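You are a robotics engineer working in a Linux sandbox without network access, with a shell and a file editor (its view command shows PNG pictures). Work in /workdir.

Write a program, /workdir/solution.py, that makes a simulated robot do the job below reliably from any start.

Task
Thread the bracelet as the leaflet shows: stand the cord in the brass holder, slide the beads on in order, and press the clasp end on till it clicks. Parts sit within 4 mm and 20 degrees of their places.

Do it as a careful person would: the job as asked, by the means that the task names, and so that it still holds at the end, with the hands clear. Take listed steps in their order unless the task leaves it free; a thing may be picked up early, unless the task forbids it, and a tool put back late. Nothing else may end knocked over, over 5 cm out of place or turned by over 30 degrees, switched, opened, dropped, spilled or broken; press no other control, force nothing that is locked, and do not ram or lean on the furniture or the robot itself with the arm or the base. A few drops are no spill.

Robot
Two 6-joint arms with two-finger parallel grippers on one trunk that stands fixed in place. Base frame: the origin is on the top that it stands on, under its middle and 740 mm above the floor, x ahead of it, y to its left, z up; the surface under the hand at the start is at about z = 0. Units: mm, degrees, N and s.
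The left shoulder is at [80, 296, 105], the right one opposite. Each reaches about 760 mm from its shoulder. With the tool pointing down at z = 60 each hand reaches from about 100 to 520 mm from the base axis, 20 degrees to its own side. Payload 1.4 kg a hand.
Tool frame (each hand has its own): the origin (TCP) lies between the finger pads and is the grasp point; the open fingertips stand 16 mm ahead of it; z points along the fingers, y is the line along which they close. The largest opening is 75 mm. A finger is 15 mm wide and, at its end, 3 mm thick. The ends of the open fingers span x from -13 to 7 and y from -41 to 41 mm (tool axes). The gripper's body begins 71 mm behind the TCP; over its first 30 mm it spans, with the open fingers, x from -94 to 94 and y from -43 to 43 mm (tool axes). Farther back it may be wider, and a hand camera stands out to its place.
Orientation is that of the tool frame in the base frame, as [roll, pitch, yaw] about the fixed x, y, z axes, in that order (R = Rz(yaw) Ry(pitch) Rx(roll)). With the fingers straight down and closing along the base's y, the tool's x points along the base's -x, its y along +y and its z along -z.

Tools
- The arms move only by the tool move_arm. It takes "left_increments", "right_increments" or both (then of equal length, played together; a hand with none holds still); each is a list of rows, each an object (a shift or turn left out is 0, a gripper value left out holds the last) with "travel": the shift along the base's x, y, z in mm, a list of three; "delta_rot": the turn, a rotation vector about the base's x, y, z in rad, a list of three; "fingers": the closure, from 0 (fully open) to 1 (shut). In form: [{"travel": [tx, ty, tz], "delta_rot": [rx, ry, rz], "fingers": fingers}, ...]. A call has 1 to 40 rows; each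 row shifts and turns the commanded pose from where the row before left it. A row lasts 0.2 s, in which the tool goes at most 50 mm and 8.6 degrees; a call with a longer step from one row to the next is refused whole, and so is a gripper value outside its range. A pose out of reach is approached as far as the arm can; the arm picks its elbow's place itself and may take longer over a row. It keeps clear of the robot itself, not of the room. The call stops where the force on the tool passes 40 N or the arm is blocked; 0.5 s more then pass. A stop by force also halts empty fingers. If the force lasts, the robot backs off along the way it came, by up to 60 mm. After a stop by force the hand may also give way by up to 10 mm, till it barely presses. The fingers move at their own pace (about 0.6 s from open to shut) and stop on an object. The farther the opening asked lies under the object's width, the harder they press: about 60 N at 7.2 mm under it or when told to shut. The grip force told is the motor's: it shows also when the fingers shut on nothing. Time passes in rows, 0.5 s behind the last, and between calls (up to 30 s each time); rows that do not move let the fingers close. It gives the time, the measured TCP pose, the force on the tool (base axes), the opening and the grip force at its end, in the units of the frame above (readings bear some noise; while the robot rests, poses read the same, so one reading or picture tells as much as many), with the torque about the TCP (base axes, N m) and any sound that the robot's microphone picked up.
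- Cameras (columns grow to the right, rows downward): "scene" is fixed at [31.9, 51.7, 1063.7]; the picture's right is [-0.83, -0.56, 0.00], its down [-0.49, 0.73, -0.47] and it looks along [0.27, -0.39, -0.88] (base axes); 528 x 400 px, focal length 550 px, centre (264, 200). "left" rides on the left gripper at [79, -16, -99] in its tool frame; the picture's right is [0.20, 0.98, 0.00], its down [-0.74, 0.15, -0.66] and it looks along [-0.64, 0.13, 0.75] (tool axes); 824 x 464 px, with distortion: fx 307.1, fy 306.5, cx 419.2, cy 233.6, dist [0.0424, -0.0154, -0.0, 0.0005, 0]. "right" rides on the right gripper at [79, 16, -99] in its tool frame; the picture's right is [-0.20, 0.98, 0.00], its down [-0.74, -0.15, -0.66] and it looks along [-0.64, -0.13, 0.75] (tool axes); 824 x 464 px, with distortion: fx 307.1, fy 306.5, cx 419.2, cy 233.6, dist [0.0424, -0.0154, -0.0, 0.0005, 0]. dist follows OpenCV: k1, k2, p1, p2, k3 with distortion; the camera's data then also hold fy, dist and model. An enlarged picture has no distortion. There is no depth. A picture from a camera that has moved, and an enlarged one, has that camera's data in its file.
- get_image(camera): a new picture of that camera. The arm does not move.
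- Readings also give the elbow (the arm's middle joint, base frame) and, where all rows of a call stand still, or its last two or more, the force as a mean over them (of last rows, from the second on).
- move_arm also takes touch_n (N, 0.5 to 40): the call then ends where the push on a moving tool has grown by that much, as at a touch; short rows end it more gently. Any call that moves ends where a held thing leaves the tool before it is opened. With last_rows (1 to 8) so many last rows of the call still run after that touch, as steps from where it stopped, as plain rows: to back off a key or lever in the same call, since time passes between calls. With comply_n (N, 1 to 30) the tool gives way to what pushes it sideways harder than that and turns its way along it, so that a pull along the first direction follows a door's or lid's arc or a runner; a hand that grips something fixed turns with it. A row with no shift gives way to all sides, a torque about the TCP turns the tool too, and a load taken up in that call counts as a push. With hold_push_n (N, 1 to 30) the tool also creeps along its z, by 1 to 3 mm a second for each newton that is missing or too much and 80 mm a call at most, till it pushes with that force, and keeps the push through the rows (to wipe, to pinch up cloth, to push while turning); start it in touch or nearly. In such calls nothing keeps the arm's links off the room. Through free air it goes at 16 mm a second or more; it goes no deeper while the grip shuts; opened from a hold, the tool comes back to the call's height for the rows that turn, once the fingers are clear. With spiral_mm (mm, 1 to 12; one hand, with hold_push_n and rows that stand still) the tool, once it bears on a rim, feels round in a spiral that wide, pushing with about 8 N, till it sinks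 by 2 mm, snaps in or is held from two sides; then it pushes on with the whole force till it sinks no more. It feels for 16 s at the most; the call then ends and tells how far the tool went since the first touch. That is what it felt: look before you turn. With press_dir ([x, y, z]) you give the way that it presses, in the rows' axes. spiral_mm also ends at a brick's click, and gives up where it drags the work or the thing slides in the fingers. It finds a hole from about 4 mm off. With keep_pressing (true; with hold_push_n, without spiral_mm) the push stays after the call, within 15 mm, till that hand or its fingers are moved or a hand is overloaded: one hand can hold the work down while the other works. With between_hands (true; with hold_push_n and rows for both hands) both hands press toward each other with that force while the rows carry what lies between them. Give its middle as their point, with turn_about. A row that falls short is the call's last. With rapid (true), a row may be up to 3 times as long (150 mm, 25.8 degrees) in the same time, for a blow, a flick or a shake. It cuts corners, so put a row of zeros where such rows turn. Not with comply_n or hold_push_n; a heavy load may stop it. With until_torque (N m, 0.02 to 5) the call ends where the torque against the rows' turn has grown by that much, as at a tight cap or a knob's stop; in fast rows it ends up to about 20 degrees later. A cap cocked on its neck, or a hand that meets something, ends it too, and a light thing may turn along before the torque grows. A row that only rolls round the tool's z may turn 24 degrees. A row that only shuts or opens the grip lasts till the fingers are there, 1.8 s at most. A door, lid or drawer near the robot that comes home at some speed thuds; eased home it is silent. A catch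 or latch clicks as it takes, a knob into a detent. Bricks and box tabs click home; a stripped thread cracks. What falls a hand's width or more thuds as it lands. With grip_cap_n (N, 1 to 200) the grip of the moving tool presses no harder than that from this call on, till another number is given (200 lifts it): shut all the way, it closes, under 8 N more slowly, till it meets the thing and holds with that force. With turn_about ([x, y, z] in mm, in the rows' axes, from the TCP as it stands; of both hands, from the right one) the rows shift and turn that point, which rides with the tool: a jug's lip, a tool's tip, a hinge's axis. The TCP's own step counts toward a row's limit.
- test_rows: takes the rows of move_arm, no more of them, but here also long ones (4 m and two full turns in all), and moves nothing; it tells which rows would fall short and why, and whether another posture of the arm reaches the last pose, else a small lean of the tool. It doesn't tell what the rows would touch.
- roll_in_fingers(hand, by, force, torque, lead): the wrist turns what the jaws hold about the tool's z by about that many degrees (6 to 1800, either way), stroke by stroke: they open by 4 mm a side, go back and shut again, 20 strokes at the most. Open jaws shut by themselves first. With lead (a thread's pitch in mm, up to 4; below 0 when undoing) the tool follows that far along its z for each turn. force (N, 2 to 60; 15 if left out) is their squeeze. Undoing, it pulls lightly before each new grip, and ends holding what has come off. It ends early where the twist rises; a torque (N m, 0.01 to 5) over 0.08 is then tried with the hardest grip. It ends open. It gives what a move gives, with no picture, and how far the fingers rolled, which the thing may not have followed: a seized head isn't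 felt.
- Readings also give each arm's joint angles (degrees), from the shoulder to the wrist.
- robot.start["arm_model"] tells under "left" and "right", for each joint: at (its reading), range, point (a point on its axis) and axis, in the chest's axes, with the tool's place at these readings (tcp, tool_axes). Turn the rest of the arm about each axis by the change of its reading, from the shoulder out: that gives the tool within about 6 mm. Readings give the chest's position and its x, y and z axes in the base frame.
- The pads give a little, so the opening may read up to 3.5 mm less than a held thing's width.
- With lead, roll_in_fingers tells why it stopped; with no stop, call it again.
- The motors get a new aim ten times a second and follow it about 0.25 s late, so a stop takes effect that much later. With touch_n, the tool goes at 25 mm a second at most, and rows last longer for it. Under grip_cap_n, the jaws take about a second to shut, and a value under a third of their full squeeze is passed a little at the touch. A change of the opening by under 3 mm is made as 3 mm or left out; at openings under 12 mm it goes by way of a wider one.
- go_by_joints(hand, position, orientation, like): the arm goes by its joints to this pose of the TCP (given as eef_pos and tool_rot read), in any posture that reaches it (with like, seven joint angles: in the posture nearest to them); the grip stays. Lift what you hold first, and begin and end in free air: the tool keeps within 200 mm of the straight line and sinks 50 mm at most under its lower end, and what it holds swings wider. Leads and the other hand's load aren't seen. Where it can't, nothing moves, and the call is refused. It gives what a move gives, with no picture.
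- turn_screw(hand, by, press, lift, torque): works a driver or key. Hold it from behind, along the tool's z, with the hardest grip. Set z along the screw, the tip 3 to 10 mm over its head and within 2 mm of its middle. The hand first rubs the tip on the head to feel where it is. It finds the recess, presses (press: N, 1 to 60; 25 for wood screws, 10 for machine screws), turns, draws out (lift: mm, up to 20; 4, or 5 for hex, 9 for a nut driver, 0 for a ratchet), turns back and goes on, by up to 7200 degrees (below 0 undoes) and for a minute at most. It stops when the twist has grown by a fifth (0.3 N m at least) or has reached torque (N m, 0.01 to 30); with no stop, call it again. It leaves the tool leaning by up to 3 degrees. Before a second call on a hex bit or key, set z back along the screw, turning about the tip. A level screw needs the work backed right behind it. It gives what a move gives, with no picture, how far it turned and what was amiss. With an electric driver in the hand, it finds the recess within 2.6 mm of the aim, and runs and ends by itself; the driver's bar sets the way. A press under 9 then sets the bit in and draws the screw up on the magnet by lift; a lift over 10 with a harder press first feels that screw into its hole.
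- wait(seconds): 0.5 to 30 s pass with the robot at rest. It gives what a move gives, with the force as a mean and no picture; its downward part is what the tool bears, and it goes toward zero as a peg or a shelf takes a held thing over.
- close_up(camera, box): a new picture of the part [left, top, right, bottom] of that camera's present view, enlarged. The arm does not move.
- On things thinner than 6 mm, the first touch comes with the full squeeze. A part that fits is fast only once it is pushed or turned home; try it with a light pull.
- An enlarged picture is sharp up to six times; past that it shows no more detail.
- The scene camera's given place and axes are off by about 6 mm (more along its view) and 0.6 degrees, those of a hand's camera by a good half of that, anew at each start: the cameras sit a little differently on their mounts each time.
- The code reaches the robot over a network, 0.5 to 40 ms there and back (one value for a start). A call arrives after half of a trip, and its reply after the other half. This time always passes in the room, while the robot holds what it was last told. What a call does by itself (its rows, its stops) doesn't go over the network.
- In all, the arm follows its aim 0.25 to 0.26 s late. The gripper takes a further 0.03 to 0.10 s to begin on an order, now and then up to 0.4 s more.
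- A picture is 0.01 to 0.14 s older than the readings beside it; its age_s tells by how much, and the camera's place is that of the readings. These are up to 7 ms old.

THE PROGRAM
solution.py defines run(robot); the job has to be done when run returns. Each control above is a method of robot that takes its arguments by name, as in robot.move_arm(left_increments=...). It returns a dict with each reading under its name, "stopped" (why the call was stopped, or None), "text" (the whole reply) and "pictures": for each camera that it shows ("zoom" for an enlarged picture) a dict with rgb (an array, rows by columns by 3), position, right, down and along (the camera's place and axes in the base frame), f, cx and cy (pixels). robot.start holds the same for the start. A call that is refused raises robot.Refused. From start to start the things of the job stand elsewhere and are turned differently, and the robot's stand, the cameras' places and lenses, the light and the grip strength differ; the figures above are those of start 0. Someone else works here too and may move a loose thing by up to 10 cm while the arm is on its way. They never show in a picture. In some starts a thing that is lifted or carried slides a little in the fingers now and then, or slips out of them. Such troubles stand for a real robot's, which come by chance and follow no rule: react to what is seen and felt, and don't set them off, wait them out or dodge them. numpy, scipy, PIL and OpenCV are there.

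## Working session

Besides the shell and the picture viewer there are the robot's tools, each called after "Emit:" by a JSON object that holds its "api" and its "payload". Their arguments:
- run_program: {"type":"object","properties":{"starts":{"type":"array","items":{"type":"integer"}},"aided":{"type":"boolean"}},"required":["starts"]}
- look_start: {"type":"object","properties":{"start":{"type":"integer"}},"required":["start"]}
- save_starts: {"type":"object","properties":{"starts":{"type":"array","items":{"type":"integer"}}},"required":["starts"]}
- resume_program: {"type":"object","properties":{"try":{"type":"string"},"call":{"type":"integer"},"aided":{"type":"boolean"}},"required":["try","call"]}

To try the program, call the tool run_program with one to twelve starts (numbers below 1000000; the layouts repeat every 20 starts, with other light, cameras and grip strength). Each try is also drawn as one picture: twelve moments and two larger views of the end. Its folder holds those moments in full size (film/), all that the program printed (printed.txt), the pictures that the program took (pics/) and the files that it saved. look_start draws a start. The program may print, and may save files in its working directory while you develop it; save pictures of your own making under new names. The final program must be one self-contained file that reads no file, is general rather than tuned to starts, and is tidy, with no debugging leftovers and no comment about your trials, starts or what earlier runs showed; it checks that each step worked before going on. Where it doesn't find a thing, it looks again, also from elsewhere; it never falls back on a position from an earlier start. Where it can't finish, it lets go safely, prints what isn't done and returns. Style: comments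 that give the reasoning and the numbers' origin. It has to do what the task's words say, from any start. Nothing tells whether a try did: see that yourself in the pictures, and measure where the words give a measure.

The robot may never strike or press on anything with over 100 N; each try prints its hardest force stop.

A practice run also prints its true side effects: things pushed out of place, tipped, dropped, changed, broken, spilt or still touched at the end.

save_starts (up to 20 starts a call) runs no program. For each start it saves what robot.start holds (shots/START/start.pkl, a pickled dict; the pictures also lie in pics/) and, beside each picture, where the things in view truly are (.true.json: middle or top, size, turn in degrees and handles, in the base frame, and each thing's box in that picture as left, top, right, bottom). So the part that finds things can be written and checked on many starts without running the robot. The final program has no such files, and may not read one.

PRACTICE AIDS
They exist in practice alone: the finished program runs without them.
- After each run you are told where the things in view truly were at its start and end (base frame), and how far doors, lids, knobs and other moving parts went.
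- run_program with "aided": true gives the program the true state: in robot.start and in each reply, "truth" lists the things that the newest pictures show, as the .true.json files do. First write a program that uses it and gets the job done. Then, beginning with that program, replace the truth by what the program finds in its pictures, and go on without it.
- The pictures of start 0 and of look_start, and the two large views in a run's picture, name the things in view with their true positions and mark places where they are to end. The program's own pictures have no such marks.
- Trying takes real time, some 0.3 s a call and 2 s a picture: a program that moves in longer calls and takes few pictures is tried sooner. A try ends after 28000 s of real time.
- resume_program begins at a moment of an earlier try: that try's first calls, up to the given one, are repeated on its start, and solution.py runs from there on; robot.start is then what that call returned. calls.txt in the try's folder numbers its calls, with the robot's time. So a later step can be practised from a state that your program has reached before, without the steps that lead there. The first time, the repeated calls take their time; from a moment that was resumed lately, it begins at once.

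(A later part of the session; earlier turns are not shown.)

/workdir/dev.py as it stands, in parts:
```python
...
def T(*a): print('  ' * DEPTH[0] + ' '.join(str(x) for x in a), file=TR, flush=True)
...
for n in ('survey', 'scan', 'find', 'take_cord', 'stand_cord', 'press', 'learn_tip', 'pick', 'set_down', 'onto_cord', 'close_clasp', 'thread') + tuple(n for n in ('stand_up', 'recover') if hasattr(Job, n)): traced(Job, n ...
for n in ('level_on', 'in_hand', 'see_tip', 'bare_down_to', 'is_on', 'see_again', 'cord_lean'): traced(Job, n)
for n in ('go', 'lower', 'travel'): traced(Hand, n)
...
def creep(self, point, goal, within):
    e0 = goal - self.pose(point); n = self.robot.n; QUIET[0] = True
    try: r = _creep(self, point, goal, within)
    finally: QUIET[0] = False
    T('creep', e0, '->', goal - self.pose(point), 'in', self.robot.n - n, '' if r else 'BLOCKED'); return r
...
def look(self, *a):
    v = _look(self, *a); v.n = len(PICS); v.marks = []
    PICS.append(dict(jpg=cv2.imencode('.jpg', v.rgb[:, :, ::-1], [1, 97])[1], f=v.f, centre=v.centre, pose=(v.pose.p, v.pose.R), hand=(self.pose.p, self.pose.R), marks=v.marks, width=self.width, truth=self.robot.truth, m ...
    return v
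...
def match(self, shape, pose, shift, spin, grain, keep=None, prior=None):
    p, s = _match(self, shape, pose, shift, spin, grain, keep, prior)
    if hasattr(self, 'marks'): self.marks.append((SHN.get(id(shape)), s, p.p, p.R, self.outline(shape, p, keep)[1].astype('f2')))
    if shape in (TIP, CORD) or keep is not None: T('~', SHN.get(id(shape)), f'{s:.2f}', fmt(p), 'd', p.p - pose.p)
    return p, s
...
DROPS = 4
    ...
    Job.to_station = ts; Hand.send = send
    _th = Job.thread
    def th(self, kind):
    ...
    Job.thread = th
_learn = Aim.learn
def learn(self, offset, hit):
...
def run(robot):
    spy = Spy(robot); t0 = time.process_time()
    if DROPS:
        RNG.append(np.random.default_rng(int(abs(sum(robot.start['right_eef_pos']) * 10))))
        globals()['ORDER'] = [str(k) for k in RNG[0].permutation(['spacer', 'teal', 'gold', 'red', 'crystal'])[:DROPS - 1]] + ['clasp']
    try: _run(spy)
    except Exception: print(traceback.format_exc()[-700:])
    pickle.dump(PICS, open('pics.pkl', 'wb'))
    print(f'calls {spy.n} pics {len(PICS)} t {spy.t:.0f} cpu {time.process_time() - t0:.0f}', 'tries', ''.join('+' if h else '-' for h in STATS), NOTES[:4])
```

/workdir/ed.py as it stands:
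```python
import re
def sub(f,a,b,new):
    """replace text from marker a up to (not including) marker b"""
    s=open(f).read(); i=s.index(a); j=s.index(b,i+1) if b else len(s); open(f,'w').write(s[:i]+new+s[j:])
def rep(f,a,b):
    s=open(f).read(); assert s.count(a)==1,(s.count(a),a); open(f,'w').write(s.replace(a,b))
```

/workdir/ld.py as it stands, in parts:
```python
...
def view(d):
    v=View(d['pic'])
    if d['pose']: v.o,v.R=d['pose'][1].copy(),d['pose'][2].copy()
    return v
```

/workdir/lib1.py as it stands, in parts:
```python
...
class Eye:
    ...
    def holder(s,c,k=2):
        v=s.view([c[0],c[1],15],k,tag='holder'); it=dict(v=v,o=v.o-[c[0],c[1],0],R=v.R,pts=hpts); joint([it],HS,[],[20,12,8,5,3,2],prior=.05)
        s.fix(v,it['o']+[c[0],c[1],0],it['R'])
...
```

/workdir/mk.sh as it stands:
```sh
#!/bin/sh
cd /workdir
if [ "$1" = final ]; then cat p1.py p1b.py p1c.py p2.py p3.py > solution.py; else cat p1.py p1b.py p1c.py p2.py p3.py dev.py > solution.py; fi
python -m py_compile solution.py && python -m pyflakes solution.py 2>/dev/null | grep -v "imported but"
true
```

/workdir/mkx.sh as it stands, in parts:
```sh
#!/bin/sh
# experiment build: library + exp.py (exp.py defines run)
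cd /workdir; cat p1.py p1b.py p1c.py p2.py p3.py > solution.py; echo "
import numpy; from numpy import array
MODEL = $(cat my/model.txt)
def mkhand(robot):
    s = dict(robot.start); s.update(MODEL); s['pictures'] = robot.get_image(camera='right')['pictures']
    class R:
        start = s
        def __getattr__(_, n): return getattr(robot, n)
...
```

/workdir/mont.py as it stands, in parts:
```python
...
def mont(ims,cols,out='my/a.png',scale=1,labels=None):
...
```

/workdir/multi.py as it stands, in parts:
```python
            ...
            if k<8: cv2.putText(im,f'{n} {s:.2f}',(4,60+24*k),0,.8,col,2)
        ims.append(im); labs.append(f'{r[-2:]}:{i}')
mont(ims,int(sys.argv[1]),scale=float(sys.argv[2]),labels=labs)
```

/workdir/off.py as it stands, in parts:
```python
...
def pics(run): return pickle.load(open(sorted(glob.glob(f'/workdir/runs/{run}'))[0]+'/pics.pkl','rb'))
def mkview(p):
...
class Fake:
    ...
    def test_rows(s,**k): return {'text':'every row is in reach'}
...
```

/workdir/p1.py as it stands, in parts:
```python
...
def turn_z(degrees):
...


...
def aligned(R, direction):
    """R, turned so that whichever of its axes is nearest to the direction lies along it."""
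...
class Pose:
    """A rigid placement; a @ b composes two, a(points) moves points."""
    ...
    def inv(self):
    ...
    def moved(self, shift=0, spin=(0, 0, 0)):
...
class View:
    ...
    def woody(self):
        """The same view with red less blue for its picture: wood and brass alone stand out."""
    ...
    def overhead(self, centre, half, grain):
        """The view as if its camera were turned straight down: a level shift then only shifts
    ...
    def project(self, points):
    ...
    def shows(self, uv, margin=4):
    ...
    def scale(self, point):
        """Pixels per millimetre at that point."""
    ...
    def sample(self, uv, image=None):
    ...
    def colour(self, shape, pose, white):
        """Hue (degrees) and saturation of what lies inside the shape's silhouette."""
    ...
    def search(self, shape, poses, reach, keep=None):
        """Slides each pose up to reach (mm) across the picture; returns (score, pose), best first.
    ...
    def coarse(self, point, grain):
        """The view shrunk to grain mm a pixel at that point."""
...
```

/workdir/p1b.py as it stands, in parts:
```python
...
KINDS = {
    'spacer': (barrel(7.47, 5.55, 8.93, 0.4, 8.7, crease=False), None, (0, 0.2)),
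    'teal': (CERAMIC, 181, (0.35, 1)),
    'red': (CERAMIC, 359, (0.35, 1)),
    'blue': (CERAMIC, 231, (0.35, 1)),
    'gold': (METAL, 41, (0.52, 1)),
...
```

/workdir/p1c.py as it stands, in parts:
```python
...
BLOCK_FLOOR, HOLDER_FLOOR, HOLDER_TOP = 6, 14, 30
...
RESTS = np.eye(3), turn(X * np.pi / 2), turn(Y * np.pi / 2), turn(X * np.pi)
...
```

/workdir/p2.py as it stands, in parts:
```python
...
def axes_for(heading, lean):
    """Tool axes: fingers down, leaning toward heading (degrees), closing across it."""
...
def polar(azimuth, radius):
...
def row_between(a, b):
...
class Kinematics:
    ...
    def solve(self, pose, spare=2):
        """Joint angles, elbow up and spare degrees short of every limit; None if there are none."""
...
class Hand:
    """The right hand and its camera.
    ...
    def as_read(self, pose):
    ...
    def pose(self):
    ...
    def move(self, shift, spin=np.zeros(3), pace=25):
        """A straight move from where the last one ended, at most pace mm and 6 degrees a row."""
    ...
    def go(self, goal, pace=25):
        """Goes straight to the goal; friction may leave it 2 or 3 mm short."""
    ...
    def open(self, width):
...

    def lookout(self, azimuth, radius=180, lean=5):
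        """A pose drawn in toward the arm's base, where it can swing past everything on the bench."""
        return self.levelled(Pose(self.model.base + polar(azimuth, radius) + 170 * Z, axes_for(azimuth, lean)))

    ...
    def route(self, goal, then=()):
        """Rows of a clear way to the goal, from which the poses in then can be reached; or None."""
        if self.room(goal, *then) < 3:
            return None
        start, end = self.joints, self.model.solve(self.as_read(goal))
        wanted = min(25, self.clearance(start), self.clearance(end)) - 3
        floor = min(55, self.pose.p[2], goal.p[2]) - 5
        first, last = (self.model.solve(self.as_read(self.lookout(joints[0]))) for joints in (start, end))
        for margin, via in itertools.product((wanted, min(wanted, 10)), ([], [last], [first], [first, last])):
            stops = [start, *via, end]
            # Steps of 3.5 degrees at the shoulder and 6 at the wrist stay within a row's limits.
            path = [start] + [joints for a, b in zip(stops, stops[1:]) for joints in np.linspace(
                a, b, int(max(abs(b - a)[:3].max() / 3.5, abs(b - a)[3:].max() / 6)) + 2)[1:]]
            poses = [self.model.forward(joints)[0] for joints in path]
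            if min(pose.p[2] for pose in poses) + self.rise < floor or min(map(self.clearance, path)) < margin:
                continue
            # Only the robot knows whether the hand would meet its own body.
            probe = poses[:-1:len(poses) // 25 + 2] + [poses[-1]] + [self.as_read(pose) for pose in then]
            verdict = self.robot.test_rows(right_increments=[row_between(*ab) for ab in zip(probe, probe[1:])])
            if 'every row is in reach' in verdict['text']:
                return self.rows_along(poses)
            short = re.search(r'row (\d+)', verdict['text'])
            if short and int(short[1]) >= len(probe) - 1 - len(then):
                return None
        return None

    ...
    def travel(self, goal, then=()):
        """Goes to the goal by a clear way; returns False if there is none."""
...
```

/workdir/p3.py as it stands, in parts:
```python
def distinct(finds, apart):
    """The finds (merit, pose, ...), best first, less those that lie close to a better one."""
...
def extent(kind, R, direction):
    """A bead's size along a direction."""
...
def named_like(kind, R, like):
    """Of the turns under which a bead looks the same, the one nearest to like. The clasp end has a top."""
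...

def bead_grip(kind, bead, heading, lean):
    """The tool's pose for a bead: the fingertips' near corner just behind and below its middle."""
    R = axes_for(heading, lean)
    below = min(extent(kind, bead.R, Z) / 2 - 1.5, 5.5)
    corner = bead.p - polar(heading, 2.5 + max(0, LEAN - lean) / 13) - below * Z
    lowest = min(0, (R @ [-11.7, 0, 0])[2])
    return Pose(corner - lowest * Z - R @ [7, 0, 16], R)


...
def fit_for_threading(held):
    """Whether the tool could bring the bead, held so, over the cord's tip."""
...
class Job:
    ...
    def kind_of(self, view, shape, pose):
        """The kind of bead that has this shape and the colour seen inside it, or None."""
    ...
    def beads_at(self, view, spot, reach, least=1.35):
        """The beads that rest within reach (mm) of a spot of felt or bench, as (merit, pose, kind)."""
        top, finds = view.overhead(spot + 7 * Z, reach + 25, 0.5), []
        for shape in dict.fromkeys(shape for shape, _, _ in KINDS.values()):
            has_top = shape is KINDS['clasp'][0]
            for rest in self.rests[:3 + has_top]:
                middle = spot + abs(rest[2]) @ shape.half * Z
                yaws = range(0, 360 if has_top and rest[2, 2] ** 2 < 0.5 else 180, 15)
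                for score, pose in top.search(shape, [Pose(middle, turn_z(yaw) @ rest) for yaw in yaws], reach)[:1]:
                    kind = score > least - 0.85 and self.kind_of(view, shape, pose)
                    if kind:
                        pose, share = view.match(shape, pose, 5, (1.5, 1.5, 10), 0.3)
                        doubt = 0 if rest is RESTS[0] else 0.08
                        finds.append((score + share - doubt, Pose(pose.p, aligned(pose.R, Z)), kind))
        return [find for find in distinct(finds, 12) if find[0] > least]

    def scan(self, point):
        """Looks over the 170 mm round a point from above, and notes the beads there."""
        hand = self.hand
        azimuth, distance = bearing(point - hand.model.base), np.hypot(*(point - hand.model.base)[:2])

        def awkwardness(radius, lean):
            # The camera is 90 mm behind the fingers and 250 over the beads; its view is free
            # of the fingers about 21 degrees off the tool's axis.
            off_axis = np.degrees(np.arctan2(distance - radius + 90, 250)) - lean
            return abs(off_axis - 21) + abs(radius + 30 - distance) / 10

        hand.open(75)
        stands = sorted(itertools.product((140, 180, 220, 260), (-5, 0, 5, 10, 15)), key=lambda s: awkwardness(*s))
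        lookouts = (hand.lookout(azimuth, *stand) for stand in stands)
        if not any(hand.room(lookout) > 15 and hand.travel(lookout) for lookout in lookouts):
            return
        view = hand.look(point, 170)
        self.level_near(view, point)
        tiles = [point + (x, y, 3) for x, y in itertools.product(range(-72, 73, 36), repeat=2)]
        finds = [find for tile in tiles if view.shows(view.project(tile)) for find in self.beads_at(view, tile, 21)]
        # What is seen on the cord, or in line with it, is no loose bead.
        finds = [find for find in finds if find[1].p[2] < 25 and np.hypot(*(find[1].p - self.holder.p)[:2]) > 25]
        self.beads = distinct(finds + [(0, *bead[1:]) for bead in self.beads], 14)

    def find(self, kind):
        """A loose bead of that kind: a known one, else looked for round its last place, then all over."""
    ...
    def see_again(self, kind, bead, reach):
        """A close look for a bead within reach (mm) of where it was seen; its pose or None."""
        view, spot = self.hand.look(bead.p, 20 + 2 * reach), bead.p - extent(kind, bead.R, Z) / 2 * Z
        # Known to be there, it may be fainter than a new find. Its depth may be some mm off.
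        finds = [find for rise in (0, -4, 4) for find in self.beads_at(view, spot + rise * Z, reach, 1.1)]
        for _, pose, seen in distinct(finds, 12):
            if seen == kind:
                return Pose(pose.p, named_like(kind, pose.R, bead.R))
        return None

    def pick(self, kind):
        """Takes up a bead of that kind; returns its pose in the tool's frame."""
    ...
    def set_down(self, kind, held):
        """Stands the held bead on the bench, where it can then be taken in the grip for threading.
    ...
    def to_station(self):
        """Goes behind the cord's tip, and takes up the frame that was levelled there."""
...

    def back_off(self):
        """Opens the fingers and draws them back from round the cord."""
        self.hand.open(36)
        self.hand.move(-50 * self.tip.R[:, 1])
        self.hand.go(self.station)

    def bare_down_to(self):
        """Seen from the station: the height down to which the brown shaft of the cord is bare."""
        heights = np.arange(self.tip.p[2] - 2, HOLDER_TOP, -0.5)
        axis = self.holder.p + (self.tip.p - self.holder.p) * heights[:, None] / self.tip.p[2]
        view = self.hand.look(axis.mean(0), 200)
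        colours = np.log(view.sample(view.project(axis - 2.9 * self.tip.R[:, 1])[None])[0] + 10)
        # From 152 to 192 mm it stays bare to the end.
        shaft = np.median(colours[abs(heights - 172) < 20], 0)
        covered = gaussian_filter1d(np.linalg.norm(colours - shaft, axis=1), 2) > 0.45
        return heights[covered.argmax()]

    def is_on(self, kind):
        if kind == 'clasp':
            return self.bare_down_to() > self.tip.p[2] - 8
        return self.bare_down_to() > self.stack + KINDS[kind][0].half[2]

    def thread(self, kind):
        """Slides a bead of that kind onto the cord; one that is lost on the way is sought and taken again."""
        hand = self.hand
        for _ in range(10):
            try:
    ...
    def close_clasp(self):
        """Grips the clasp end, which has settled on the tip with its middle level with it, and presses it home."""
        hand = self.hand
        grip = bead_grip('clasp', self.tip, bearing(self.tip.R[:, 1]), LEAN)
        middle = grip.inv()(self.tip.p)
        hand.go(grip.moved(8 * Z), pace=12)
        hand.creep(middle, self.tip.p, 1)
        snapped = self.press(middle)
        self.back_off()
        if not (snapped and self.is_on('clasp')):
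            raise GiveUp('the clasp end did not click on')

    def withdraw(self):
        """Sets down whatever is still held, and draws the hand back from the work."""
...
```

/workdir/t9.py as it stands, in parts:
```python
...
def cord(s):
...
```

Emit:
{"api": "run_program", "payload": {"starts": [3,7,10], "aided": true}}

```text
start 3: the program ran to its end; ended at 612 s after 541 calls; force stops 0; side effects: none; picture: runs/022_start3/film.png
truly, at the start (base frame, mm): silver ribbed spacer middle [271.0, -5.0, 9.0], turned -90.0 degrees; teal ceramic bead middle [266.0, -435.0, 11.0], turned -120.0 degrees; gold barrel bead middle [226.0, 2.0, 10.0], turned -119.0 degrees; red ceramic bead middle [310.0, -450.0, 11.0], turned -91.0 degrees; crystal barrel middle [212.0, -85.0, 14.0], turned -86.0 degrees; red ceramic bead middle [295.0, -352.0, 11.0], turned -112.0 degrees; gold barrel bead middle [257.0, -92.0, 10.0], turned -98.0 degrees; teal ceramic bead middle [324.0, -408.0, 11.0], turned -128.0 degrees; silver ribbed spacer middle [219.0, -41.0, 9.0], turned -82.0 degrees; brown bracelet cord middle [378.0, -75.0, 104.0], turned -85.0 degrees; silver clasp end middle [338.0, -367.0, 12.0], turned -109.0 degrees; oak spacer tube middle [425.0, 175.0, 60.0], turned -90.0 degrees; spring comb middle [367.0, 175.0, 60.0], turned -90.0 degrees; plain loom side middle [432.0, 380.0, 6.0], turned -90.0 degrees; bolted loom side middle [317.0, 380.0, 61.0], turned -90.0 degrees; oak parts rack middle [367.0, 175.0, 18.0], turned -90.0 degrees
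truly, at the end (base frame, mm): 
teal ok 146
spacer ok 269
red ok 349
clasp FAILED the clasp bead could not be gripped
Stopped, as the clasp end did not click on. Not done: press the clasp end home
calls 541 pics 82 t 612 cpu 63 tries +++ []

start 7: the program ran to its end; ended at 850 s after 598 calls; force stops 0; side effects: none; picture: runs/022_start7/film.png
truly, at the start (base frame, mm): silver ribbed spacer middle [289.0, -12.0, 9.0], turned -71.0 degrees; teal ceramic bead middle [236.0, -360.0, 11.0], turned -136.0 degrees; gold barrel bead middle [244.0, -21.0, 10.0], turned -100.0 degrees; red ceramic bead middle [274.0, -387.0, 11.0], turned -107.0 degrees; crystal barrel middle [260.0, -107.0, 14.0], turned -67.0 degrees; red ceramic bead middle [287.0, -288.0, 11.0], turned -128.0 degrees; gold barrel bead middle [305.0, -99.0, 10.0], turned -79.0 degrees; teal ceramic bead middle [299.0, -351.0, 11.0], turned -144.0 degrees; brown bracelet cord middle [406.0, -61.0, 104.0], turned -91.0 degrees; silver clasp end middle [325.0, -315.0, 12.0], turned -125.0 degrees; oak spacer tube middle [425.0, 175.0, 60.0], turned -90.0 degrees; spring comb middle [367.0, 175.0, 60.0], turned -90.0 degrees; plain loom side middle [432.0, 380.0, 6.0], turned -90.0 degrees; bolted loom side middle [317.0, 380.0, 61.0], turned -90.0 degrees; warp roller middle [309.0, 175.0, 72.0], turned -90.0 degrees; oak parts rack middle [367.0, 175.0, 18.0], turned -90.0 degrees
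truly, at the end (base frame, mm): silver ribbed spacer middle [378.0, -201.0, 51.0], turned -88.0 degrees; teal ceramic bead middle [280.0, -308.0, 11.0], turned -117.0 degrees; gold barrel bead middle [244.0, -19.0, 10.0], turned -100.0 degrees; red ceramic bead middle [253.0, -314.0, 11.0], turned -122.0 degrees; crystal barrel middle [284.0, -88.0, 14.0], turned -66.0 degrees; red ceramic bead middle [377.0, -200.0, 62.0], turned 74.0 degrees; gold barrel bead middle [305.0, -98.0, 10.0], turned -79.0 degrees; teal ceramic bead middle [377.0, -200.0, 40.0], turned -89.0 degrees; silver ribbed spacer middle [174.0, -111.0, 5.0], turned -134.0 degrees; brown bracelet cord middle [377.0, -200.0, 112.0], turned -90.0 degrees; silver clasp end middle [187.0, -295.0, 6.0], turned -85.0 degrees; oak spacer tube middle [425.0, 175.0, 60.0], turned -90.0 degrees; spring comb middle [367.0, 175.0, 60.0], turned -90.0 degrees; plain loom side middle [432.0, 380.0, 6.0], turned -90.0 degrees; bolted loom side middle [317.0, 380.0, 61.0], turned -90.0 degrees; warp roller middle [309.0, 175.0, 72.0], turned -90.0 degrees
teal ok 149
spacer ok 233
red ok 352
clasp FAILED no loose clasp bead was found
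Stopped, as the clasp end did not click on. Not done: press the clasp end home
calls 598 pics 92 t 850 cpu 253 tries +++ []

start 10: the program ran to its end; ended at 555 s after 540 calls; force stops 0; side effects: none; picture: runs/022_start10/film.png
truly, at the start (base frame, mm): silver ribbed spacer middle [213.0, -114.0, 9.0], turned -50.0 degrees; teal ceramic bead middle [261.0, -443.0, 11.0], turned -109.0 degrees; gold barrel bead middle [174.0, -138.0, 10.0], turned -79.0 degrees; red ceramic bead middle [307.0, -449.0, 11.0], turned -80.0 degrees; crystal barrel middle [219.0, -213.0, 14.0], turned -46.0 degrees; red ceramic bead middle [274.0, -356.0, 11.0], turned -101.0 degrees; gold barrel bead middle [259.0, -190.0, 10.0], turned -58.0 degrees; teal ceramic bead middle [313.0, -406.0, 11.0], turned -117.0 degrees; silver ribbed spacer middle [196.0, -176.0, 9.0], turned -42.0 degrees; brown bracelet cord middle [450.0, -113.0, 104.0], turned -72.0 degrees; silver clasp end middle [319.0, -362.0, 12.0], turned -98.0 degrees; oak spacer tube middle [425.0, 175.0, 60.0], turned -90.0 degrees; spring comb middle [367.0, 175.0, 60.0], turned -90.0 degrees; plain loom side middle [432.0, 380.0, 6.0], turned -90.0 degrees; bolted loom side middle [317.0, 380.0, 61.0], turned -90.0 degrees; warp roller middle [309.0, 175.0, 72.0], turned -90.0 degrees
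truly, at the end (base frame, mm): silver ribbed spacer middle [377.0, -200.0, 51.0], turned -94.0 degrees; teal ceramic bead middle [173.0, -370.0, 7.0], turned -107.0 degrees; gold barrel bead middle [174.0, -138.0, 10.0], turned -79.0 degrees; red ceramic bead middle [373.0, -397.0, 7.0], turned -103.0 degrees; crystal barrel middle [219.0, -214.0, 14.0], turned -46.0 degrees; red ceramic bead middle [377.0, -200.0, 62.0], turned -94.0 degrees; gold barrel bead middle [259.0, -190.0, 10.0], turned -58.0 degrees; teal ceramic bead middle [377.0, -201.0, 40.0], turned -93.0 degrees; silver ribbed spacer middle [243.0, -202.0, 9.0], turned 178.0 degrees; brown bracelet cord middle [377.0, -200.0, 112.0], turned -91.0 degrees; silver clasp end middle [377.0, -200.0, 207.0], turned -87.0 degrees; oak spacer tube middle [425.0, 175.0, 60.0], turned -90.0 degrees; spring comb middle [367.0, 175.0, 60.0], turned -90.0 degrees; plain loom side middle [432.0, 380.0, 6.0], turned -90.0 degrees; bolted loom side middle [317.0, 380.0, 61.0], turned -90.0 degrees; warp roller middle [309.0, 175.0, 72.0], turned -90.0 degrees
teal ok 165
spacer ok 306
red ok 418
clasp ok 518
The bracelet is threaded and its clasp end has clicked.
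calls 540 pics 78 t 555 cpu 53 tries ++++ []
```

```bash
cd /workdir && cat > sec.sh <<'E'
#!/bin/sh
# sec.sh RUN 'start pattern' [exclude] [n] : trace from the last match of the pattern
sed 's/^ *//; s/  */ /g; s/\[ /[/g; s/ \]/]/g' runs/$1/trace.txt > my/t.txt; n=$(grep -n "$2" my/t.txt | ${5:-tail} -1 | cut -d: -f1)
sed -n "$n,\$p" my/t.txt | grep -Ev "${3:-^\.|^~|^go|^travel|^# .*(tray|cord)}" | cut -c1-140 | head -${4:-60}
E
chmod +x sec.sh; ./sec.sh 022_start3 DROP '^\.|^~|^go|^travel|^# [^s]|^# silver rib|^level_on.*[^e]$' 70
```

```text
DROP at [300.7 -356.5 107.6]
pick(clasp)
find(clasp)
scan([301.1 -356.3 0.])
found 61 blue 1.81 <[280.4 -392.6 10.9] y68 t0.0>
found 61 clasp 1.38 <[279. -347. 4.1] y57 t90.0>
found 61 blue 1.79 <[280.4 -392.6 10.9] y69 t0.0>
= <[279. -347. 4.1] y57 t90.0>
see_again(clasp,<[276.9 -346.7 4.1] y57 t90.0>,25) = <[275.4 -346.3 2.7] y-122 t90.0>
see_again(clasp,<[277.4 -355.3 2.7] y-122 t90.0>,25) = <[284.7 -351.7 7.2] y63 t90.0>
see_again(clasp,<[282.5 -342.9 7.2] y63 t90.0>,25) = <[275.3 -346.5 3.1] y-122 t90.0>
see_again(clasp,<[277.5 -355.3 3.1] y-122 t90.0>,25) = <[284.2 -351.3 7.6] y63 t90.0>
see_again(clasp,<[282. -342.9 7.6] y63 t90.0>,25) = <[275.4 -346.9 3.1] y-122 t90.0>
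see_again(clasp,<[277.4 -355. 3.1] y-122 t90.0>,25) = <[284.6 -351.4 7.] y63 t90.0>
see_again(clasp,<[283.3 -343.8 7.] y63 t90.0>,25) = <[276.1 -347.4 2.3] y-122 t90.0>
see_again(clasp,<[277.4 -354.9 2.3] y-122 t90.0>,25) = <[286.5 -352.9 5.4] y63 t90.0>
see_again(clasp,<[284.8 -345.2 5.4] y63 t90.0>,25) = <[275.6 -347.1 2.6] y-122 t90.0>
see_again(clasp,<[277.2 -354.8 2.6] y-122 t90.0>,25) = <[285. -351.8 6.5] y63 t90.0>
close_clasp()
creep [1.1 -0.5 -6.1] -> [0.7 0.4 -0.1] in 4 
press([2.2 -0. 12.3])
creep [-0.3 -0.3 -6.] -> [-0.1 0.5 0.5] in 5 
creep [1.1 0.7 -9.7] -> [0.8 0.1 1.2] in 5 
creep [0.6 0.5 -7.1] -> [0.1 -0.2 0.7] in 5 
creep [0.6 0.4 -8.4] -> [-0.3 -0.4 -0.3] in 4 
= False
```

```bash
cd /workdir && ./sec.sh 022_start7 DROP '^\.|^~|^go|^# [^s]|^# silver rib|^level_on|^found [0-9]* [^cs]|^found.*copper' 36; python - <<'E'
from off import *
from mont import mont
ims=[];labs=[]
for r,ks in (('021*36',(0,5)),('021*32',(3,4)),('021*21',(2,9))):
    S=[p for p in pics(r) if 'top' in p]
    for k in ks:
        p=S[k]; v=mkview(p); H=Pose(*p['holder']); T=Pose(*p['tip']); im=cv2.imdecode(p['jpg'],1)
        hs=np.arange(T.p[2]-2,30,-4); uv=v.project(H.p+(T.p-H.p)*hs[:,None]/T.p[2]-2.9*T.R[:,1])
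        for q in uv: cv2.circle(im,tuple(map(int,q)),1,(0,255,0),-1)
        ims.append(im[:,300:520]); labs.append(f"{p['top']:.0f}")
mont(ims,6,scale=1,labels=labs)
E
```

```text
DROP at [240.1 -293.6 174.9]
pick(clasp)
find(clasp)
scan([240.2 -293.2 0.])
travel(<[199.8 -294.7 173.] y-178 t11.2>) = True
# silver clasp end [187.0, -295.0, 6.0] -85.0 90
scan([281.8 -332.4 0.])
travel(<[277.6 -331.7 169.7] y172 t1.7>) = True
scan([274.9 -61.5 0.])
travel(<[234. -106.9 169.9] y-132 t10.6>) = True
found 64 crystal 1.69 <[285.4 -87.5 10.4] y114 t0.0>
scan([350.2 -293.2 0.])
travel(<[319.8 -293.9 169.1] y-179 t6.1>) = True
scan([295.2 -197.9 0.])
travel(<[261.7 -212.5 169.1] y-157 t6.0>) = True
scan([185.2 -197.9 0.])
travel(<[168.4 -211.6 169.1] y-141 t10.9>) = True
scan([130.2 -293.2 0.])
travel(<[199.2 -286.5 169.1] y-174 t11.1>) = True
found 68 spacer 1.37 <[184.6 -291. 13.7] y88 t90.0>
found 68 spacer 1.38 <[184.5 -291. 14.] y87 t90.0>
scan([185.2 -388.5 0.])
travel(<[174.3 -380.7 169.1] y145 t10.8>) = True
scan([295.2 -388.5 0.])
travel(<[265.8 -377.4 167.9] y159 t6.3>) = True
survey()
travel(<[228.1 -364.2 169.7] y159 t6.6>) = True
travel(<[239.9 -300. 169.7] y-180 t6.4>) = True
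travel(<[207.3 -196.8 169.7] y-145 t5.9>) = True
travel(<[121.5 -130.9 169.7] y-110 t5.0>) = True
scan([280.7 -335.9 0.])
travel(<[277. -335.3 169.7] y171 t1.6>) = True
scan([271.4 -60.9 0.])
travel(<[232.1 -105.2 170.3] y-131 t10.7>) = True
found 76 crystal 1.69 <[285.4 -87.1 10.1] y114 t0.0>
scan([298.4 78.2 -0.])
```

View /workdir/my/a.png

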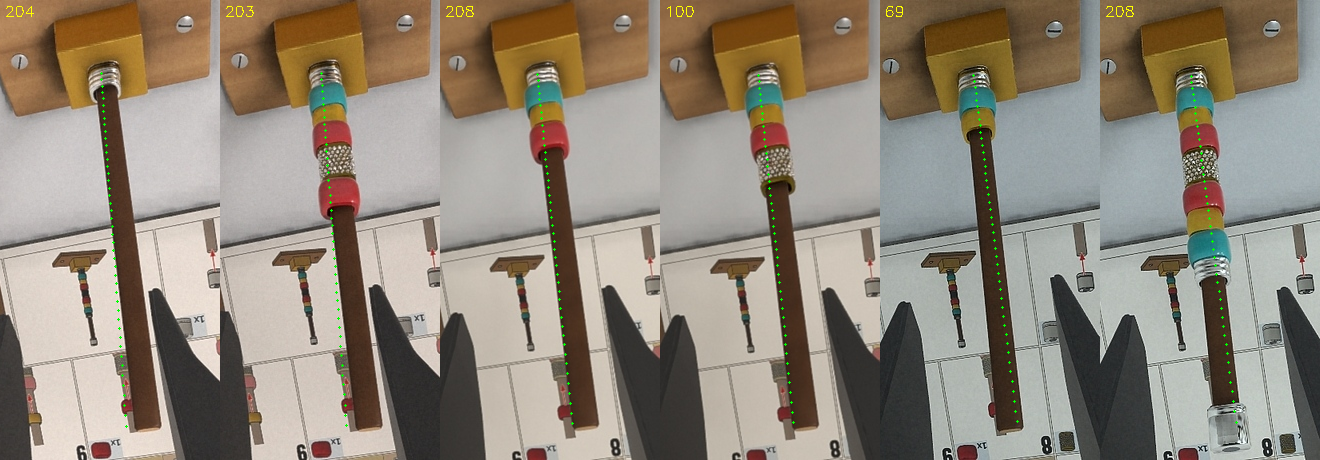

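```bash
cd /workdir && python - <<'E'
from off import *
from mont import mont
ims=[];labs=[]
def crop(r,i,xyz,w=70):
    p=pics(r)[i]; v=mkview(p); im=cv2.imdecode(p['jpg'],1); c=v.project(np.array(xyz,float)); s=v.scale(np.array(xyz,float))*w/2
    o=cv2.getRectSubPix(im,(int(2*s),int(2*s)),tuple(map(float,c))); ims.append(cv2.resize(o,(330,330),interpolation=cv2.INTER_CUBIC)); labs.append(f'{r[-2:]}:{i}')
for i in (61,63,65): crop('022_start3',i,(279,-348,6),50)
for i in (62,68): crop('022_start7',i,(186,-293,6),50)
import re
t=open('runs/022_start10/trace.txt').read(); t=t[t.rindex('DROP'):]
print('\n'.join(re.sub(' +',' ',l)[:130] for l in t.split('\n') if re.search('see_again|# silver clasp|found.*clasp|set_down|^ *= <',l))[:1800])
P=pics('018*35'); n=0
for i in range(101,len(P)):
    v=mkview(P[i]); q=np.array([143,-361,8.])
    if v.shows(v.project(q)) and v.pose.inv()(q)[2]>0 and n<3: crop('018*35',i,q,60); n+=1
mont(ims,4,scale=1,labels=labs)
E
```

```text
 # silver clasp end [316.0, -345.0, 12.0] -95.0 0
 found 64 clasp 1.66 <[ 313.9 -344.9 10.5] y84 t0.0>
 = <[ 313.9 -344.9 10.5] y84 t0.0>
 see_again(clasp,<[ 313.9 -344.9 10.5] y84 t0.0>,25) = <[ 313.2 -349.5 16.4] y86 t0.0>
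 see_again(clasp,<[ 313.2 -349.5 16.4] y86 t0.0>,8) = <[ 314. -348.8 15.5] y87 t0.0>
 see_again(clasp,<[ 314. -348.8 15.5] y87 t0.0>,5) = <[ 314. -347.6 15.5] y88 t0.0>
 = <[ 1.3 -0. 11.2] y-0 t28.2>
 set_down(clasp,<[ 1.3 -0. 11.2] y-0 t28.2>)
 # silver clasp end [296.0, -276.0, 58.0] -85.0 2
 = <[ 300.5 -273.5 12.1] y-84 t0.0>
 # silver clasp end [301.0, -273.0, 8.0] -84.0 0
 see_again(clasp,<[ 303.5 -271. 12.1] y-84 t0.0>,25) = <[ 299.7 -271.3 8.5] y-84 t0.0>
 see_again(clasp,<[ 299.7 -271.3 8.5] y-84 t0.0>,8) = <[ 299.3 -271.2 8.6] y-84 t0.0>
 see_again(clasp,<[ 299.3 -271.2 8.6] y-84 t0.0>,5) = <[ 299.5 -272.2 8.5] y-84 t0.0>
 = <[ 1.3 0. 10.5] y-90 t28.1>
 # silver clasp end [379.0, -197.0, 233.0] -90.0 3
 # silver clasp end [376.0, -201.0, 224.0] -90.0 3
 # silver clasp end [377.0, -200.0, 208.0] -87.0 0
 # silver clasp end [377.0, -200.0, 207.0] -87.0 0
```

View /workdir/my/a.png

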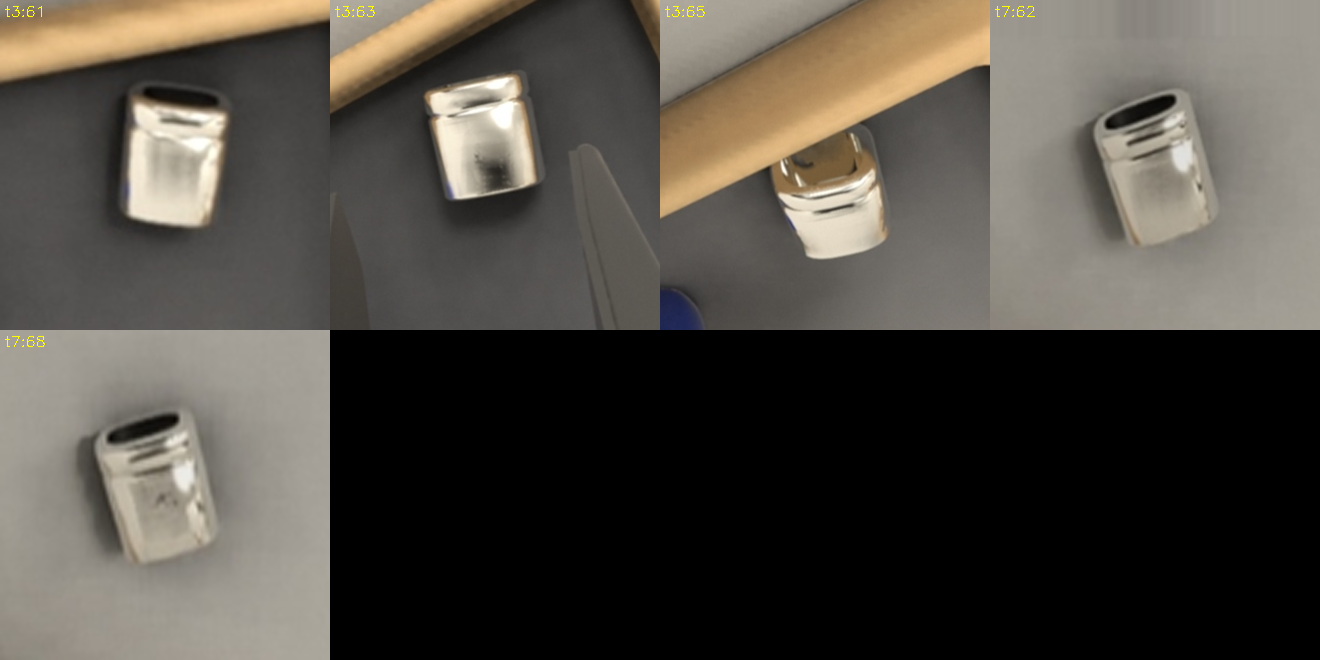

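```bash
cd /workdir && cat > t23.py <<'E'
from off import *
def table(r,i,spot,reach=15):
    p=pics(r)[i]; view=mkview(p); spot=np.array(spot,float)
    top=view.overhead(spot+7*Z,reach+25,0.5); out=[]
    for kind in ('spacer','clasp'):
        shape=KINDS[kind][0]
        for ri,rest in enumerate(RESTS[:3+(kind=='clasp')]):
            middle=spot+abs(rest[2])@shape.half*Z
            for score,pose in top.search(shape,[Pose(middle,turn_z(y)@rest) for y in range(0,360,15)],reach)[:1]:
                q,share=view.match(shape,pose,5,(1.5,1.5,10),0.3)
                s2=view.coarse(q.p,0.35).search(shape,[q],0.1)[0][0]
                out.append(f'{kind[:2]}{ri} {score:.2f} {share:.2f} {s2:.2f} z{q.p[2]:.0f} sat{view.colour(shape,pose,p["white"])[1]:.2f}')
    print(r,i,' | '.join(out))
table('022_start7',62,(185,-293,3)); table('022_start7',68,(185,-291,3)); table('022_start3',61,(279,-347,3)); table('022_start3',63,(276,-346,0))
E
python t23.py
```

```text
022_start7 62 sp0 0.51 0.56 0.51 z8 sat0.03 | sp1 0.58 0.51 0.51 z8 sat0.05 | sp2 0.56 0.57 0.53 z10 sat0.05 | cl0 0.51 0.61 0.55 z7 sat0.03 | cl1 0.60 0.86 0.79 z5 sat0.03 | cl2 0.56 0.68 0.62 z19 sat0.03 | cl3 0.49 0.57 0.56 z9 sat0.02
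022_start7 68 sp0 0.54 0.70 0.54 z7 sat0.03 | sp1 0.61 0.84 0.66 z13 sat0.05 | sp2 0.64 0.89 0.60 z14 sat0.03 | cl0 0.57 0.74 0.67 z11 sat0.03 | cl1 0.63 0.82 0.77 z3 sat0.03 | cl2 0.54 0.75 0.54 z19 sat0.03 | cl3 0.50 0.61 0.52 z12 sat0.03
022_start3 61 sp0 0.62 0.43 0.57 z3 sat0.05 | sp1 0.69 0.57 0.64 z5 sat0.04 | sp2 0.66 0.39 0.46 z20 sat0.04 | cl0 0.65 0.48 0.54 z13 sat0.04 | cl1 0.77 0.67 0.81 z4 sat0.05 | cl2 0.65 0.72 0.63 z4 sat0.04 | cl3 0.66 0.40 0.63 z15 sat0.04
022_start3 63 sp0 0.55 0.55 0.51 z2 sat0.04 | sp1 0.72 0.75 0.63 z7 sat0.05 | sp2 0.57 0.64 0.64 z17 sat0.05 | cl0 0.51 0.66 0.50 z10 sat0.04 | cl1 0.88 0.97 0.87 z3 sat0.05 | cl2 0.78 0.77 0.76 z1 sat0.05 | cl3 0.54 0.54 0.55 z0 sat0.06
```

```bash
cd /workdir && cat > exp.py <<'E'
def run(robot):
    h = Hand(robot); h.travel(h.lookout(0))
    def ok(pose):
        if h.model.solve(pose) is None: return 'j'
        v = robot.test_rows(right_increments=[row_between(h.read, pose.moved(50 * Z)), row_between(pose.moved(50 * Z), pose)])['text']
        return '+' if 'every row' in v else '-'
    for az in (-30, 60):
      for r in (80, 105, 130, 160):
        bead = Pose(h.model.base + polar(az, r) + 7 * Z)
        print(az, r, ' '.join(''.join(ok(bead_grip('gold', bead, az + tw, lean)) for lean in (-35, -20, 3, 28)) for tw in (-100, -60, -30, 0, 30, 60, 100)))
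    for z in (110, 140):
        print('look', z, [(r, ''.join(ok(Pose(h.model.base + polar(0, r) + z * Z, axes_for(0, lean))) for lean in (-30, -20, -10, 0))) for r in (120, 150, 180)])
E
./mkx.sh
```

```text
(no output)
```

Emit:
{"api": "run_program", "payload": {"starts": [0], "aided": true}}

```text
start 0: the program ran to its end; ended at 7 s after 222 calls; force stops 0; side effects: none; picture: runs/023_start0/film.png
truly, at the start (base frame, mm): silver ribbed spacer middle [305.0, -212.0, 9.0], turned -95.0 degrees; teal ceramic bead middle [164.0, -486.0, 11.0], turned -133.0 degrees; gold barrel bead middle [260.0, -200.0, 10.0], turned -124.0 degrees; red ceramic bead middle [203.0, -510.0, 11.0], turned -104.0 degrees; crystal barrel middle [239.0, -285.0, 14.0], turned -91.0 degrees; red ceramic bead middle [211.0, -411.0, 11.0], turned -125.0 degrees; gold barrel bead middle [283.0, -297.0, 10.0], turned -103.0 degrees; teal ceramic bead middle [226.0, -473.0, 11.0], turned -141.0 degrees; silver ribbed spacer middle [249.0, -243.0, 9.0], turned -87.0 degrees; brown bracelet cord middle [440.0, -250.0, 104.0], turned -92.0 degrees; silver clasp end middle [250.0, -435.0, 12.0], turned -122.0 degrees; plain loom side middle [432.0, 180.0, 6.0], turned -90.0 degrees; bolted loom side middle [317.0, 180.0, 61.0], turned -90.0 degrees; blue ceramic bead middle [187.0, -448.0, 11.0], turned -129.0 degrees; ceramic bead tray middle [207.0, -460.0, 7.0], turned -122.0 degrees; spring comb middle [367.0, 385.0, 60.0], turned -90.0 degrees
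truly, at the end (base frame, mm): silver ribbed spacer middle [305.0, -212.0, 9.0], turned -95.0 degrees; teal ceramic bead middle [164.0, -486.0, 11.0], turned -133.0 degrees; gold barrel bead middle [260.0, -200.0, 10.0], turned -124.0 degrees; red ceramic bead middle [203.0, -510.0, 11.0], turned -104.0 degrees; crystal barrel middle [239.0, -285.0, 14.0], turned -91.0 degrees; red ceramic bead middle [211.0, -411.0, 11.0], turned -125.0 degrees; gold barrel bead middle [283.0, -297.0, 10.0], turned -103.0 degrees; teal ceramic bead middle [226.0, -473.0, 11.0], turned -141.0 degrees; silver ribbed spacer middle [249.0, -243.0, 9.0], turned -87.0 degrees; brown bracelet cord middle [440.0, -250.0, 104.0], turned -92.0 degrees; silver clasp end middle [250.0, -435.0, 12.0], turned -122.0 degrees; plain loom side middle [432.0, 180.0, 6.0], turned -90.0 degrees; bolted loom side middle [317.0, 180.0, 61.0], turned -90.0 degrees; copper barrel bead middle [294.0, -254.0, 10.0], turned -99.0 degrees; cast bead tray middle [272.0, -248.0, 7.0], turned -104.0 degrees; spring comb middle [367.0, 385.0, 60.0], turned -90.0 degrees
-30 80 ---j ---- ---- ---- ---- ---- ---j
-30 105 ---j ---- ++-- +--- +--- +--- ---j
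-30 130 ---j +++- ++++ ++-- ++-- +++- +--j
-30 160 +++j ++++ ++++ ++-- +++- ++++ +++j
60 80 ---j ---- ---- ---- ---- ---- ---j
60 105 ---j -+-- +++- ---- ---- ---- ---j
60 130 ---j +++- ++++ ++-- ---- ---- ---j
60 160 +++j ++++ ++++ ++-- +++- ++++ ---j
look 110 [(120, 'j---'), (150, 'j--+'), (180, 'j--+')]
look 140 [(120, 'jjj-'), (150, 'jjj-'), (180, 'jjj-')]
```

```bash
cd /workdir && python - <<'E'
from ed import *
rep('p2.py','''    def lookout(self, azimuth, radius=180, lean=5):''','''    def lookout(self, azimuth, radius=180, lean=5, height=170):''')
rep('p2.py','polar(azimuth, radius) + 170 * Z, axes_for','polar(azimuth, radius) + height * Z, axes_for')
rep('p2.py','''        first, last = (self.model.solve(self.as_read(self.lookout(joints[0]))) for joints in (start, end))
        for margin, via in itertools.product((wanted, min(wanted, 10)), ([], [last], [first], [first, last])):
''','''        # Straight, or else drawn in toward the base at either end, or both, and no farther than need be.
        vias = [[]]
        for radius in (230, 180):
            first, last = (self.model.solve(self.as_read(self.lookout(joints[0], radius, 10))) for joints in (start, end))
            vias += [[last], [first], [first, last]]
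        for margin, via in itertools.product((wanted, min(wanted, 10)), vias):
''')
rep('p3.py','def bead_grip(','''def capped_end_ahead(view, pose):
    """The pose of a clasp end that lies on its side, turned so that its groove, 2 to 5 mm from
    the open end, is where the picture shows it."""
    along = np.arange(-6, 6.1, 0.25)
    across = np.cross(pose.R[:, 2], Z) * np.array([-2, 0, 2])[:, None, None]
    back = pose(along[:, None] * Z) + across + extent('clasp', pose.R, Z) / 2 * Z
    slope = abs(np.diff(view.sample(view.project(back)).sum(2))).sum(0)
    return pose if slope[:16].sum() > slope[-16:].sum() else Pose(pose.p, turn_z(180) @ pose.R)


def bead_grip(''')
sub('p3.py','            has_top = shape','    def scan(','''            has_top = shape is KINDS['clasp'][0]
            for rest in self.rests[:3 + has_top]:
                middle, lying = spot + abs(rest[2]) @ shape.half * Z, abs(rest[2, 2]) < 0.5
                poses = [Pose(middle, turn_z(yaw) @ rest) for yaw in range(0, 360 if has_top and lying else 180, 15)]
                for score, pose in top.search(shape, poses, reach)[:1]:
                    kind = score > 0.4 and self.kind_of(view, shape, pose)
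                    if kind:
                        pose, share = view.match(shape, pose, 5, (1.5, 1.5, 10), 0.3)
                        score = max([0] + [score for score, _ in view.coarse(pose.p, 0.35).search(shape, [pose], 0)])
                        pose = Pose(pose.p, aligned(pose.R, Z))
                        doubt = 0.06 * (rest is not RESTS[0]) + abs(pose.p[2] - middle[2]) / 100
                        finds.append((1.5 * score + 0.5 * share - doubt,
                                      capped_end_ahead(view, pose) if has_top and lying else pose, kind))
        return [find for find in distinct(finds, 12) if find[0] > least]

''')
rep('p3.py','''        def awkwardness(radius, lean):
            # The camera is 90 mm behind the fingers and 250 over the beads; its view is free
            # of the fingers about 21 degrees off the tool's axis.
            off_axis = np.degrees(np.arctan2(distance - radius + 90, 250)) - lean
            return abs(off_axis - 21) + abs(radius + 30 - distance) / 10
''','''        def awkwardness(radius, lean, height):
            # The camera is 90 mm behind the fingers and 80 above them; its view is free of the
            # fingers about 21 degrees off the tool's axis. Lower down it sees less at once.
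            off_axis = np.degrees(np.arctan2(distance - radius + 90, height + 80)) - lean
            return abs(off_axis - 21) + abs(radius + 30 - distance) / 10 + (170 - height) / 8
''')
rep('p3.py','''        stands = sorted(itertools.product((140, 180, 220, 260), (-5, 0, 5, 10, 15)), key=lambda s: awkwardness(*s))
        lookouts = (hand.lookout(azimuth, *stand) for stand in stands)
''','''        stands = itertools.product((150, 180, 220, 260), (0, 5, 10, 15), (170, 115))
        lookouts = (hand.lookout(azimuth, *stand) for stand in sorted(stands, key=lambda stand: awkwardness(*stand)))
''')
rep('p3.py','''            if seen == kind:
                return Pose(pose.p, named_like(kind, pose.R, bead.R))
''','''            if seen == kind:
                # Which way a fallen clasp end points was told better from straight above.
                turns = [named_like(kind, R, bead.R) for R in (pose.R, turn_z(180) @ pose.R)]
                return Pose(pose.p, max(turns, key=lambda R: np.trace(R @ bead.R.T)))
''')
sub('p3.py','    def back_off(','    def is_on','''    def back_off(self):
        """Opens the fingers and draws them back from round the cord."""
        self.hand.open(50)
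        self.hand.move(-50 * self.tip.R[:, 1])
        self.hand.go(self.station)

    def see_shaft(self, view):
        """Finds the cord sideways by its brown, 17 to 57 mm under the tip, where it stays bare to
        the end. Returns how far off it is; the wrist's play alone may account for 7 mm."""
        offsets = np.arange(-20, 20.1, 0.5)[:, None] * self.tip.R[:, 0]
        band = self.tip.p - np.arange(17, 58, 4)[:, None, None] * Z + offsets
        brown = np.median(view.woody().sample(view.project(band))[..., 0], 0)
        return offsets[gaussian_filter1d(brown, 7).argmax()]

    def bare_down_to(self):
        """Seen from the station: the height down to which the shaft is bare."""
        view = self.hand.look((self.holder.p + self.tip.p) / 2 + 20 * Z, 220)
        heights = np.arange(self.tip.p[2] - 4, HOLDER_TOP, -0.5)
        up = (self.tip.p + self.see_shaft(view) - self.holder.p) / self.tip.p[2]
        face = self.holder.p + heights[:, None] * up - 2.9 * self.tip.R[:, 1]
        colours = np.log(view.sample(view.project(face)[None])[0] + 10)
        shaft = np.median(colours[abs(heights - 172) < 20], 0)
        covered = gaussian_filter1d(np.linalg.norm(colours - shaft, axis=1), 2) > 0.45
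        return heights[covered.argmax()]

''')
rep('p3.py','''        hand.go(grip.moved(8 * Z), pace=12)
        hand.creep(middle, self.tip.p, 1)
''','''        hand.go(grip.moved(8 * Z), pace=12)
        hand.creep(middle, self.tip.p + self.see_shaft(hand.look(self.tip.p - 30 * Z, 80)), 1)
''')
rep('dev.py',"'bare_down_to', 'is_on',","'bare_down_to', 'see_shaft', 'is_on',")
sub('dev.py','    _th = Job.thread','_learn =','''    HID = []; NAMES = dict(spacer='ribbed', clasp='clasp', crystal='crystal', gold='gold barrel', red='red ceramic', teal='teal ceramic')
    _sc = Job.scan
    def sc(self, point):
        _sc(self, point); self.beads = [(m, p, 'blue' if any(k == h and np.linalg.norm(p.p - q) < 24 for h, q in HID) else k) for m, p, k in self.beads]
    Job.scan = sc
    def th(self, kind):
        kind, drops = kind; LEFT[0] = drops; hand = self.hand; log = []; n0 = hand.robot.n
        def truth():
            hand.look(); c = [t for t in hand.robot.truth if NAMES[kind] in t[0] and t[1][2] > 100]; return c and c[0][2:]
        try:
            for _ in range(6 * drops):
                try:
                    held = self.pick(kind)
                    HID.extend((k, p.p) for _, p, k in self.beads if k == kind); self.beads = [(m, p, 'blue' if k == kind else k) for m, p, k in self.beads]
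                    if not fit_for_threading(held): log.append('s'); self.set_down(*self.load); continue
                    if LEFT[0]: log.append('f'); self.to_station()
                    self.to_station(); log.append(f'OK{truth()}'); self.set_down(*self.load); break
                except Slipped:
                    log.append('D'); self.last_seen[kind], self.rests = hand.pose.p, RESTS; hand.move(max(0, 65 - hand.pose.p[2]) * Z)
        except GiveUp as e:
            log.append('FAILED ' + str(e)); self.withdraw()
        print(kind, ''.join(log), hand.robot.n - n0)
    Job.thread = th; Job.close_clasp = lambda self: None
''')
rep('dev.py',"[str(k) for k in RNG[0].permutation(['spacer', 'teal', 'gold', 'red', 'crystal'])[:DROPS - 1]] + ['clasp']","[('clasp', 3), ('spacer', 2), ('crystal', 2), ('gold', 2), ('red', 2)]")
E
./mk.sh; cat > t24.py <<'E'
from off import *
for r in ('021*36','021*32','021*21','021*39'):
    out=[]
    for p in pics(r):
        if 'top' in p:
            j=Job(Fake(3)); j.holder=Pose(*p['holder']); j.tip=Pose(*p['tip']); j.hand.look=lambda *a: mkview(p)
            out.append(f"{j.bare_down_to()-p['stack']:.0f}/{j.see_shaft(mkview(p))[1]:.0f}")
    print(*out)
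E
python t24.py
```

```text
10/7 14/7 12/8 13/7 20/7 14/8 12/8 13/7 8/7 61/7 45/7
8/4 13/4 11/4 13/5 20/4 13/5 11/4 13/4 8/5 61/5 45/5
8/-3 15/-4 13/-3 14/-3 22/-3 15/-4 12/-4 14/-3 9/-3 61/-3 45/-3
9/-1 15/-1 12/-1 14/-1 21/-1 14/-0 13/-1 14/-1 9/-1 60/-1 44/-0
```

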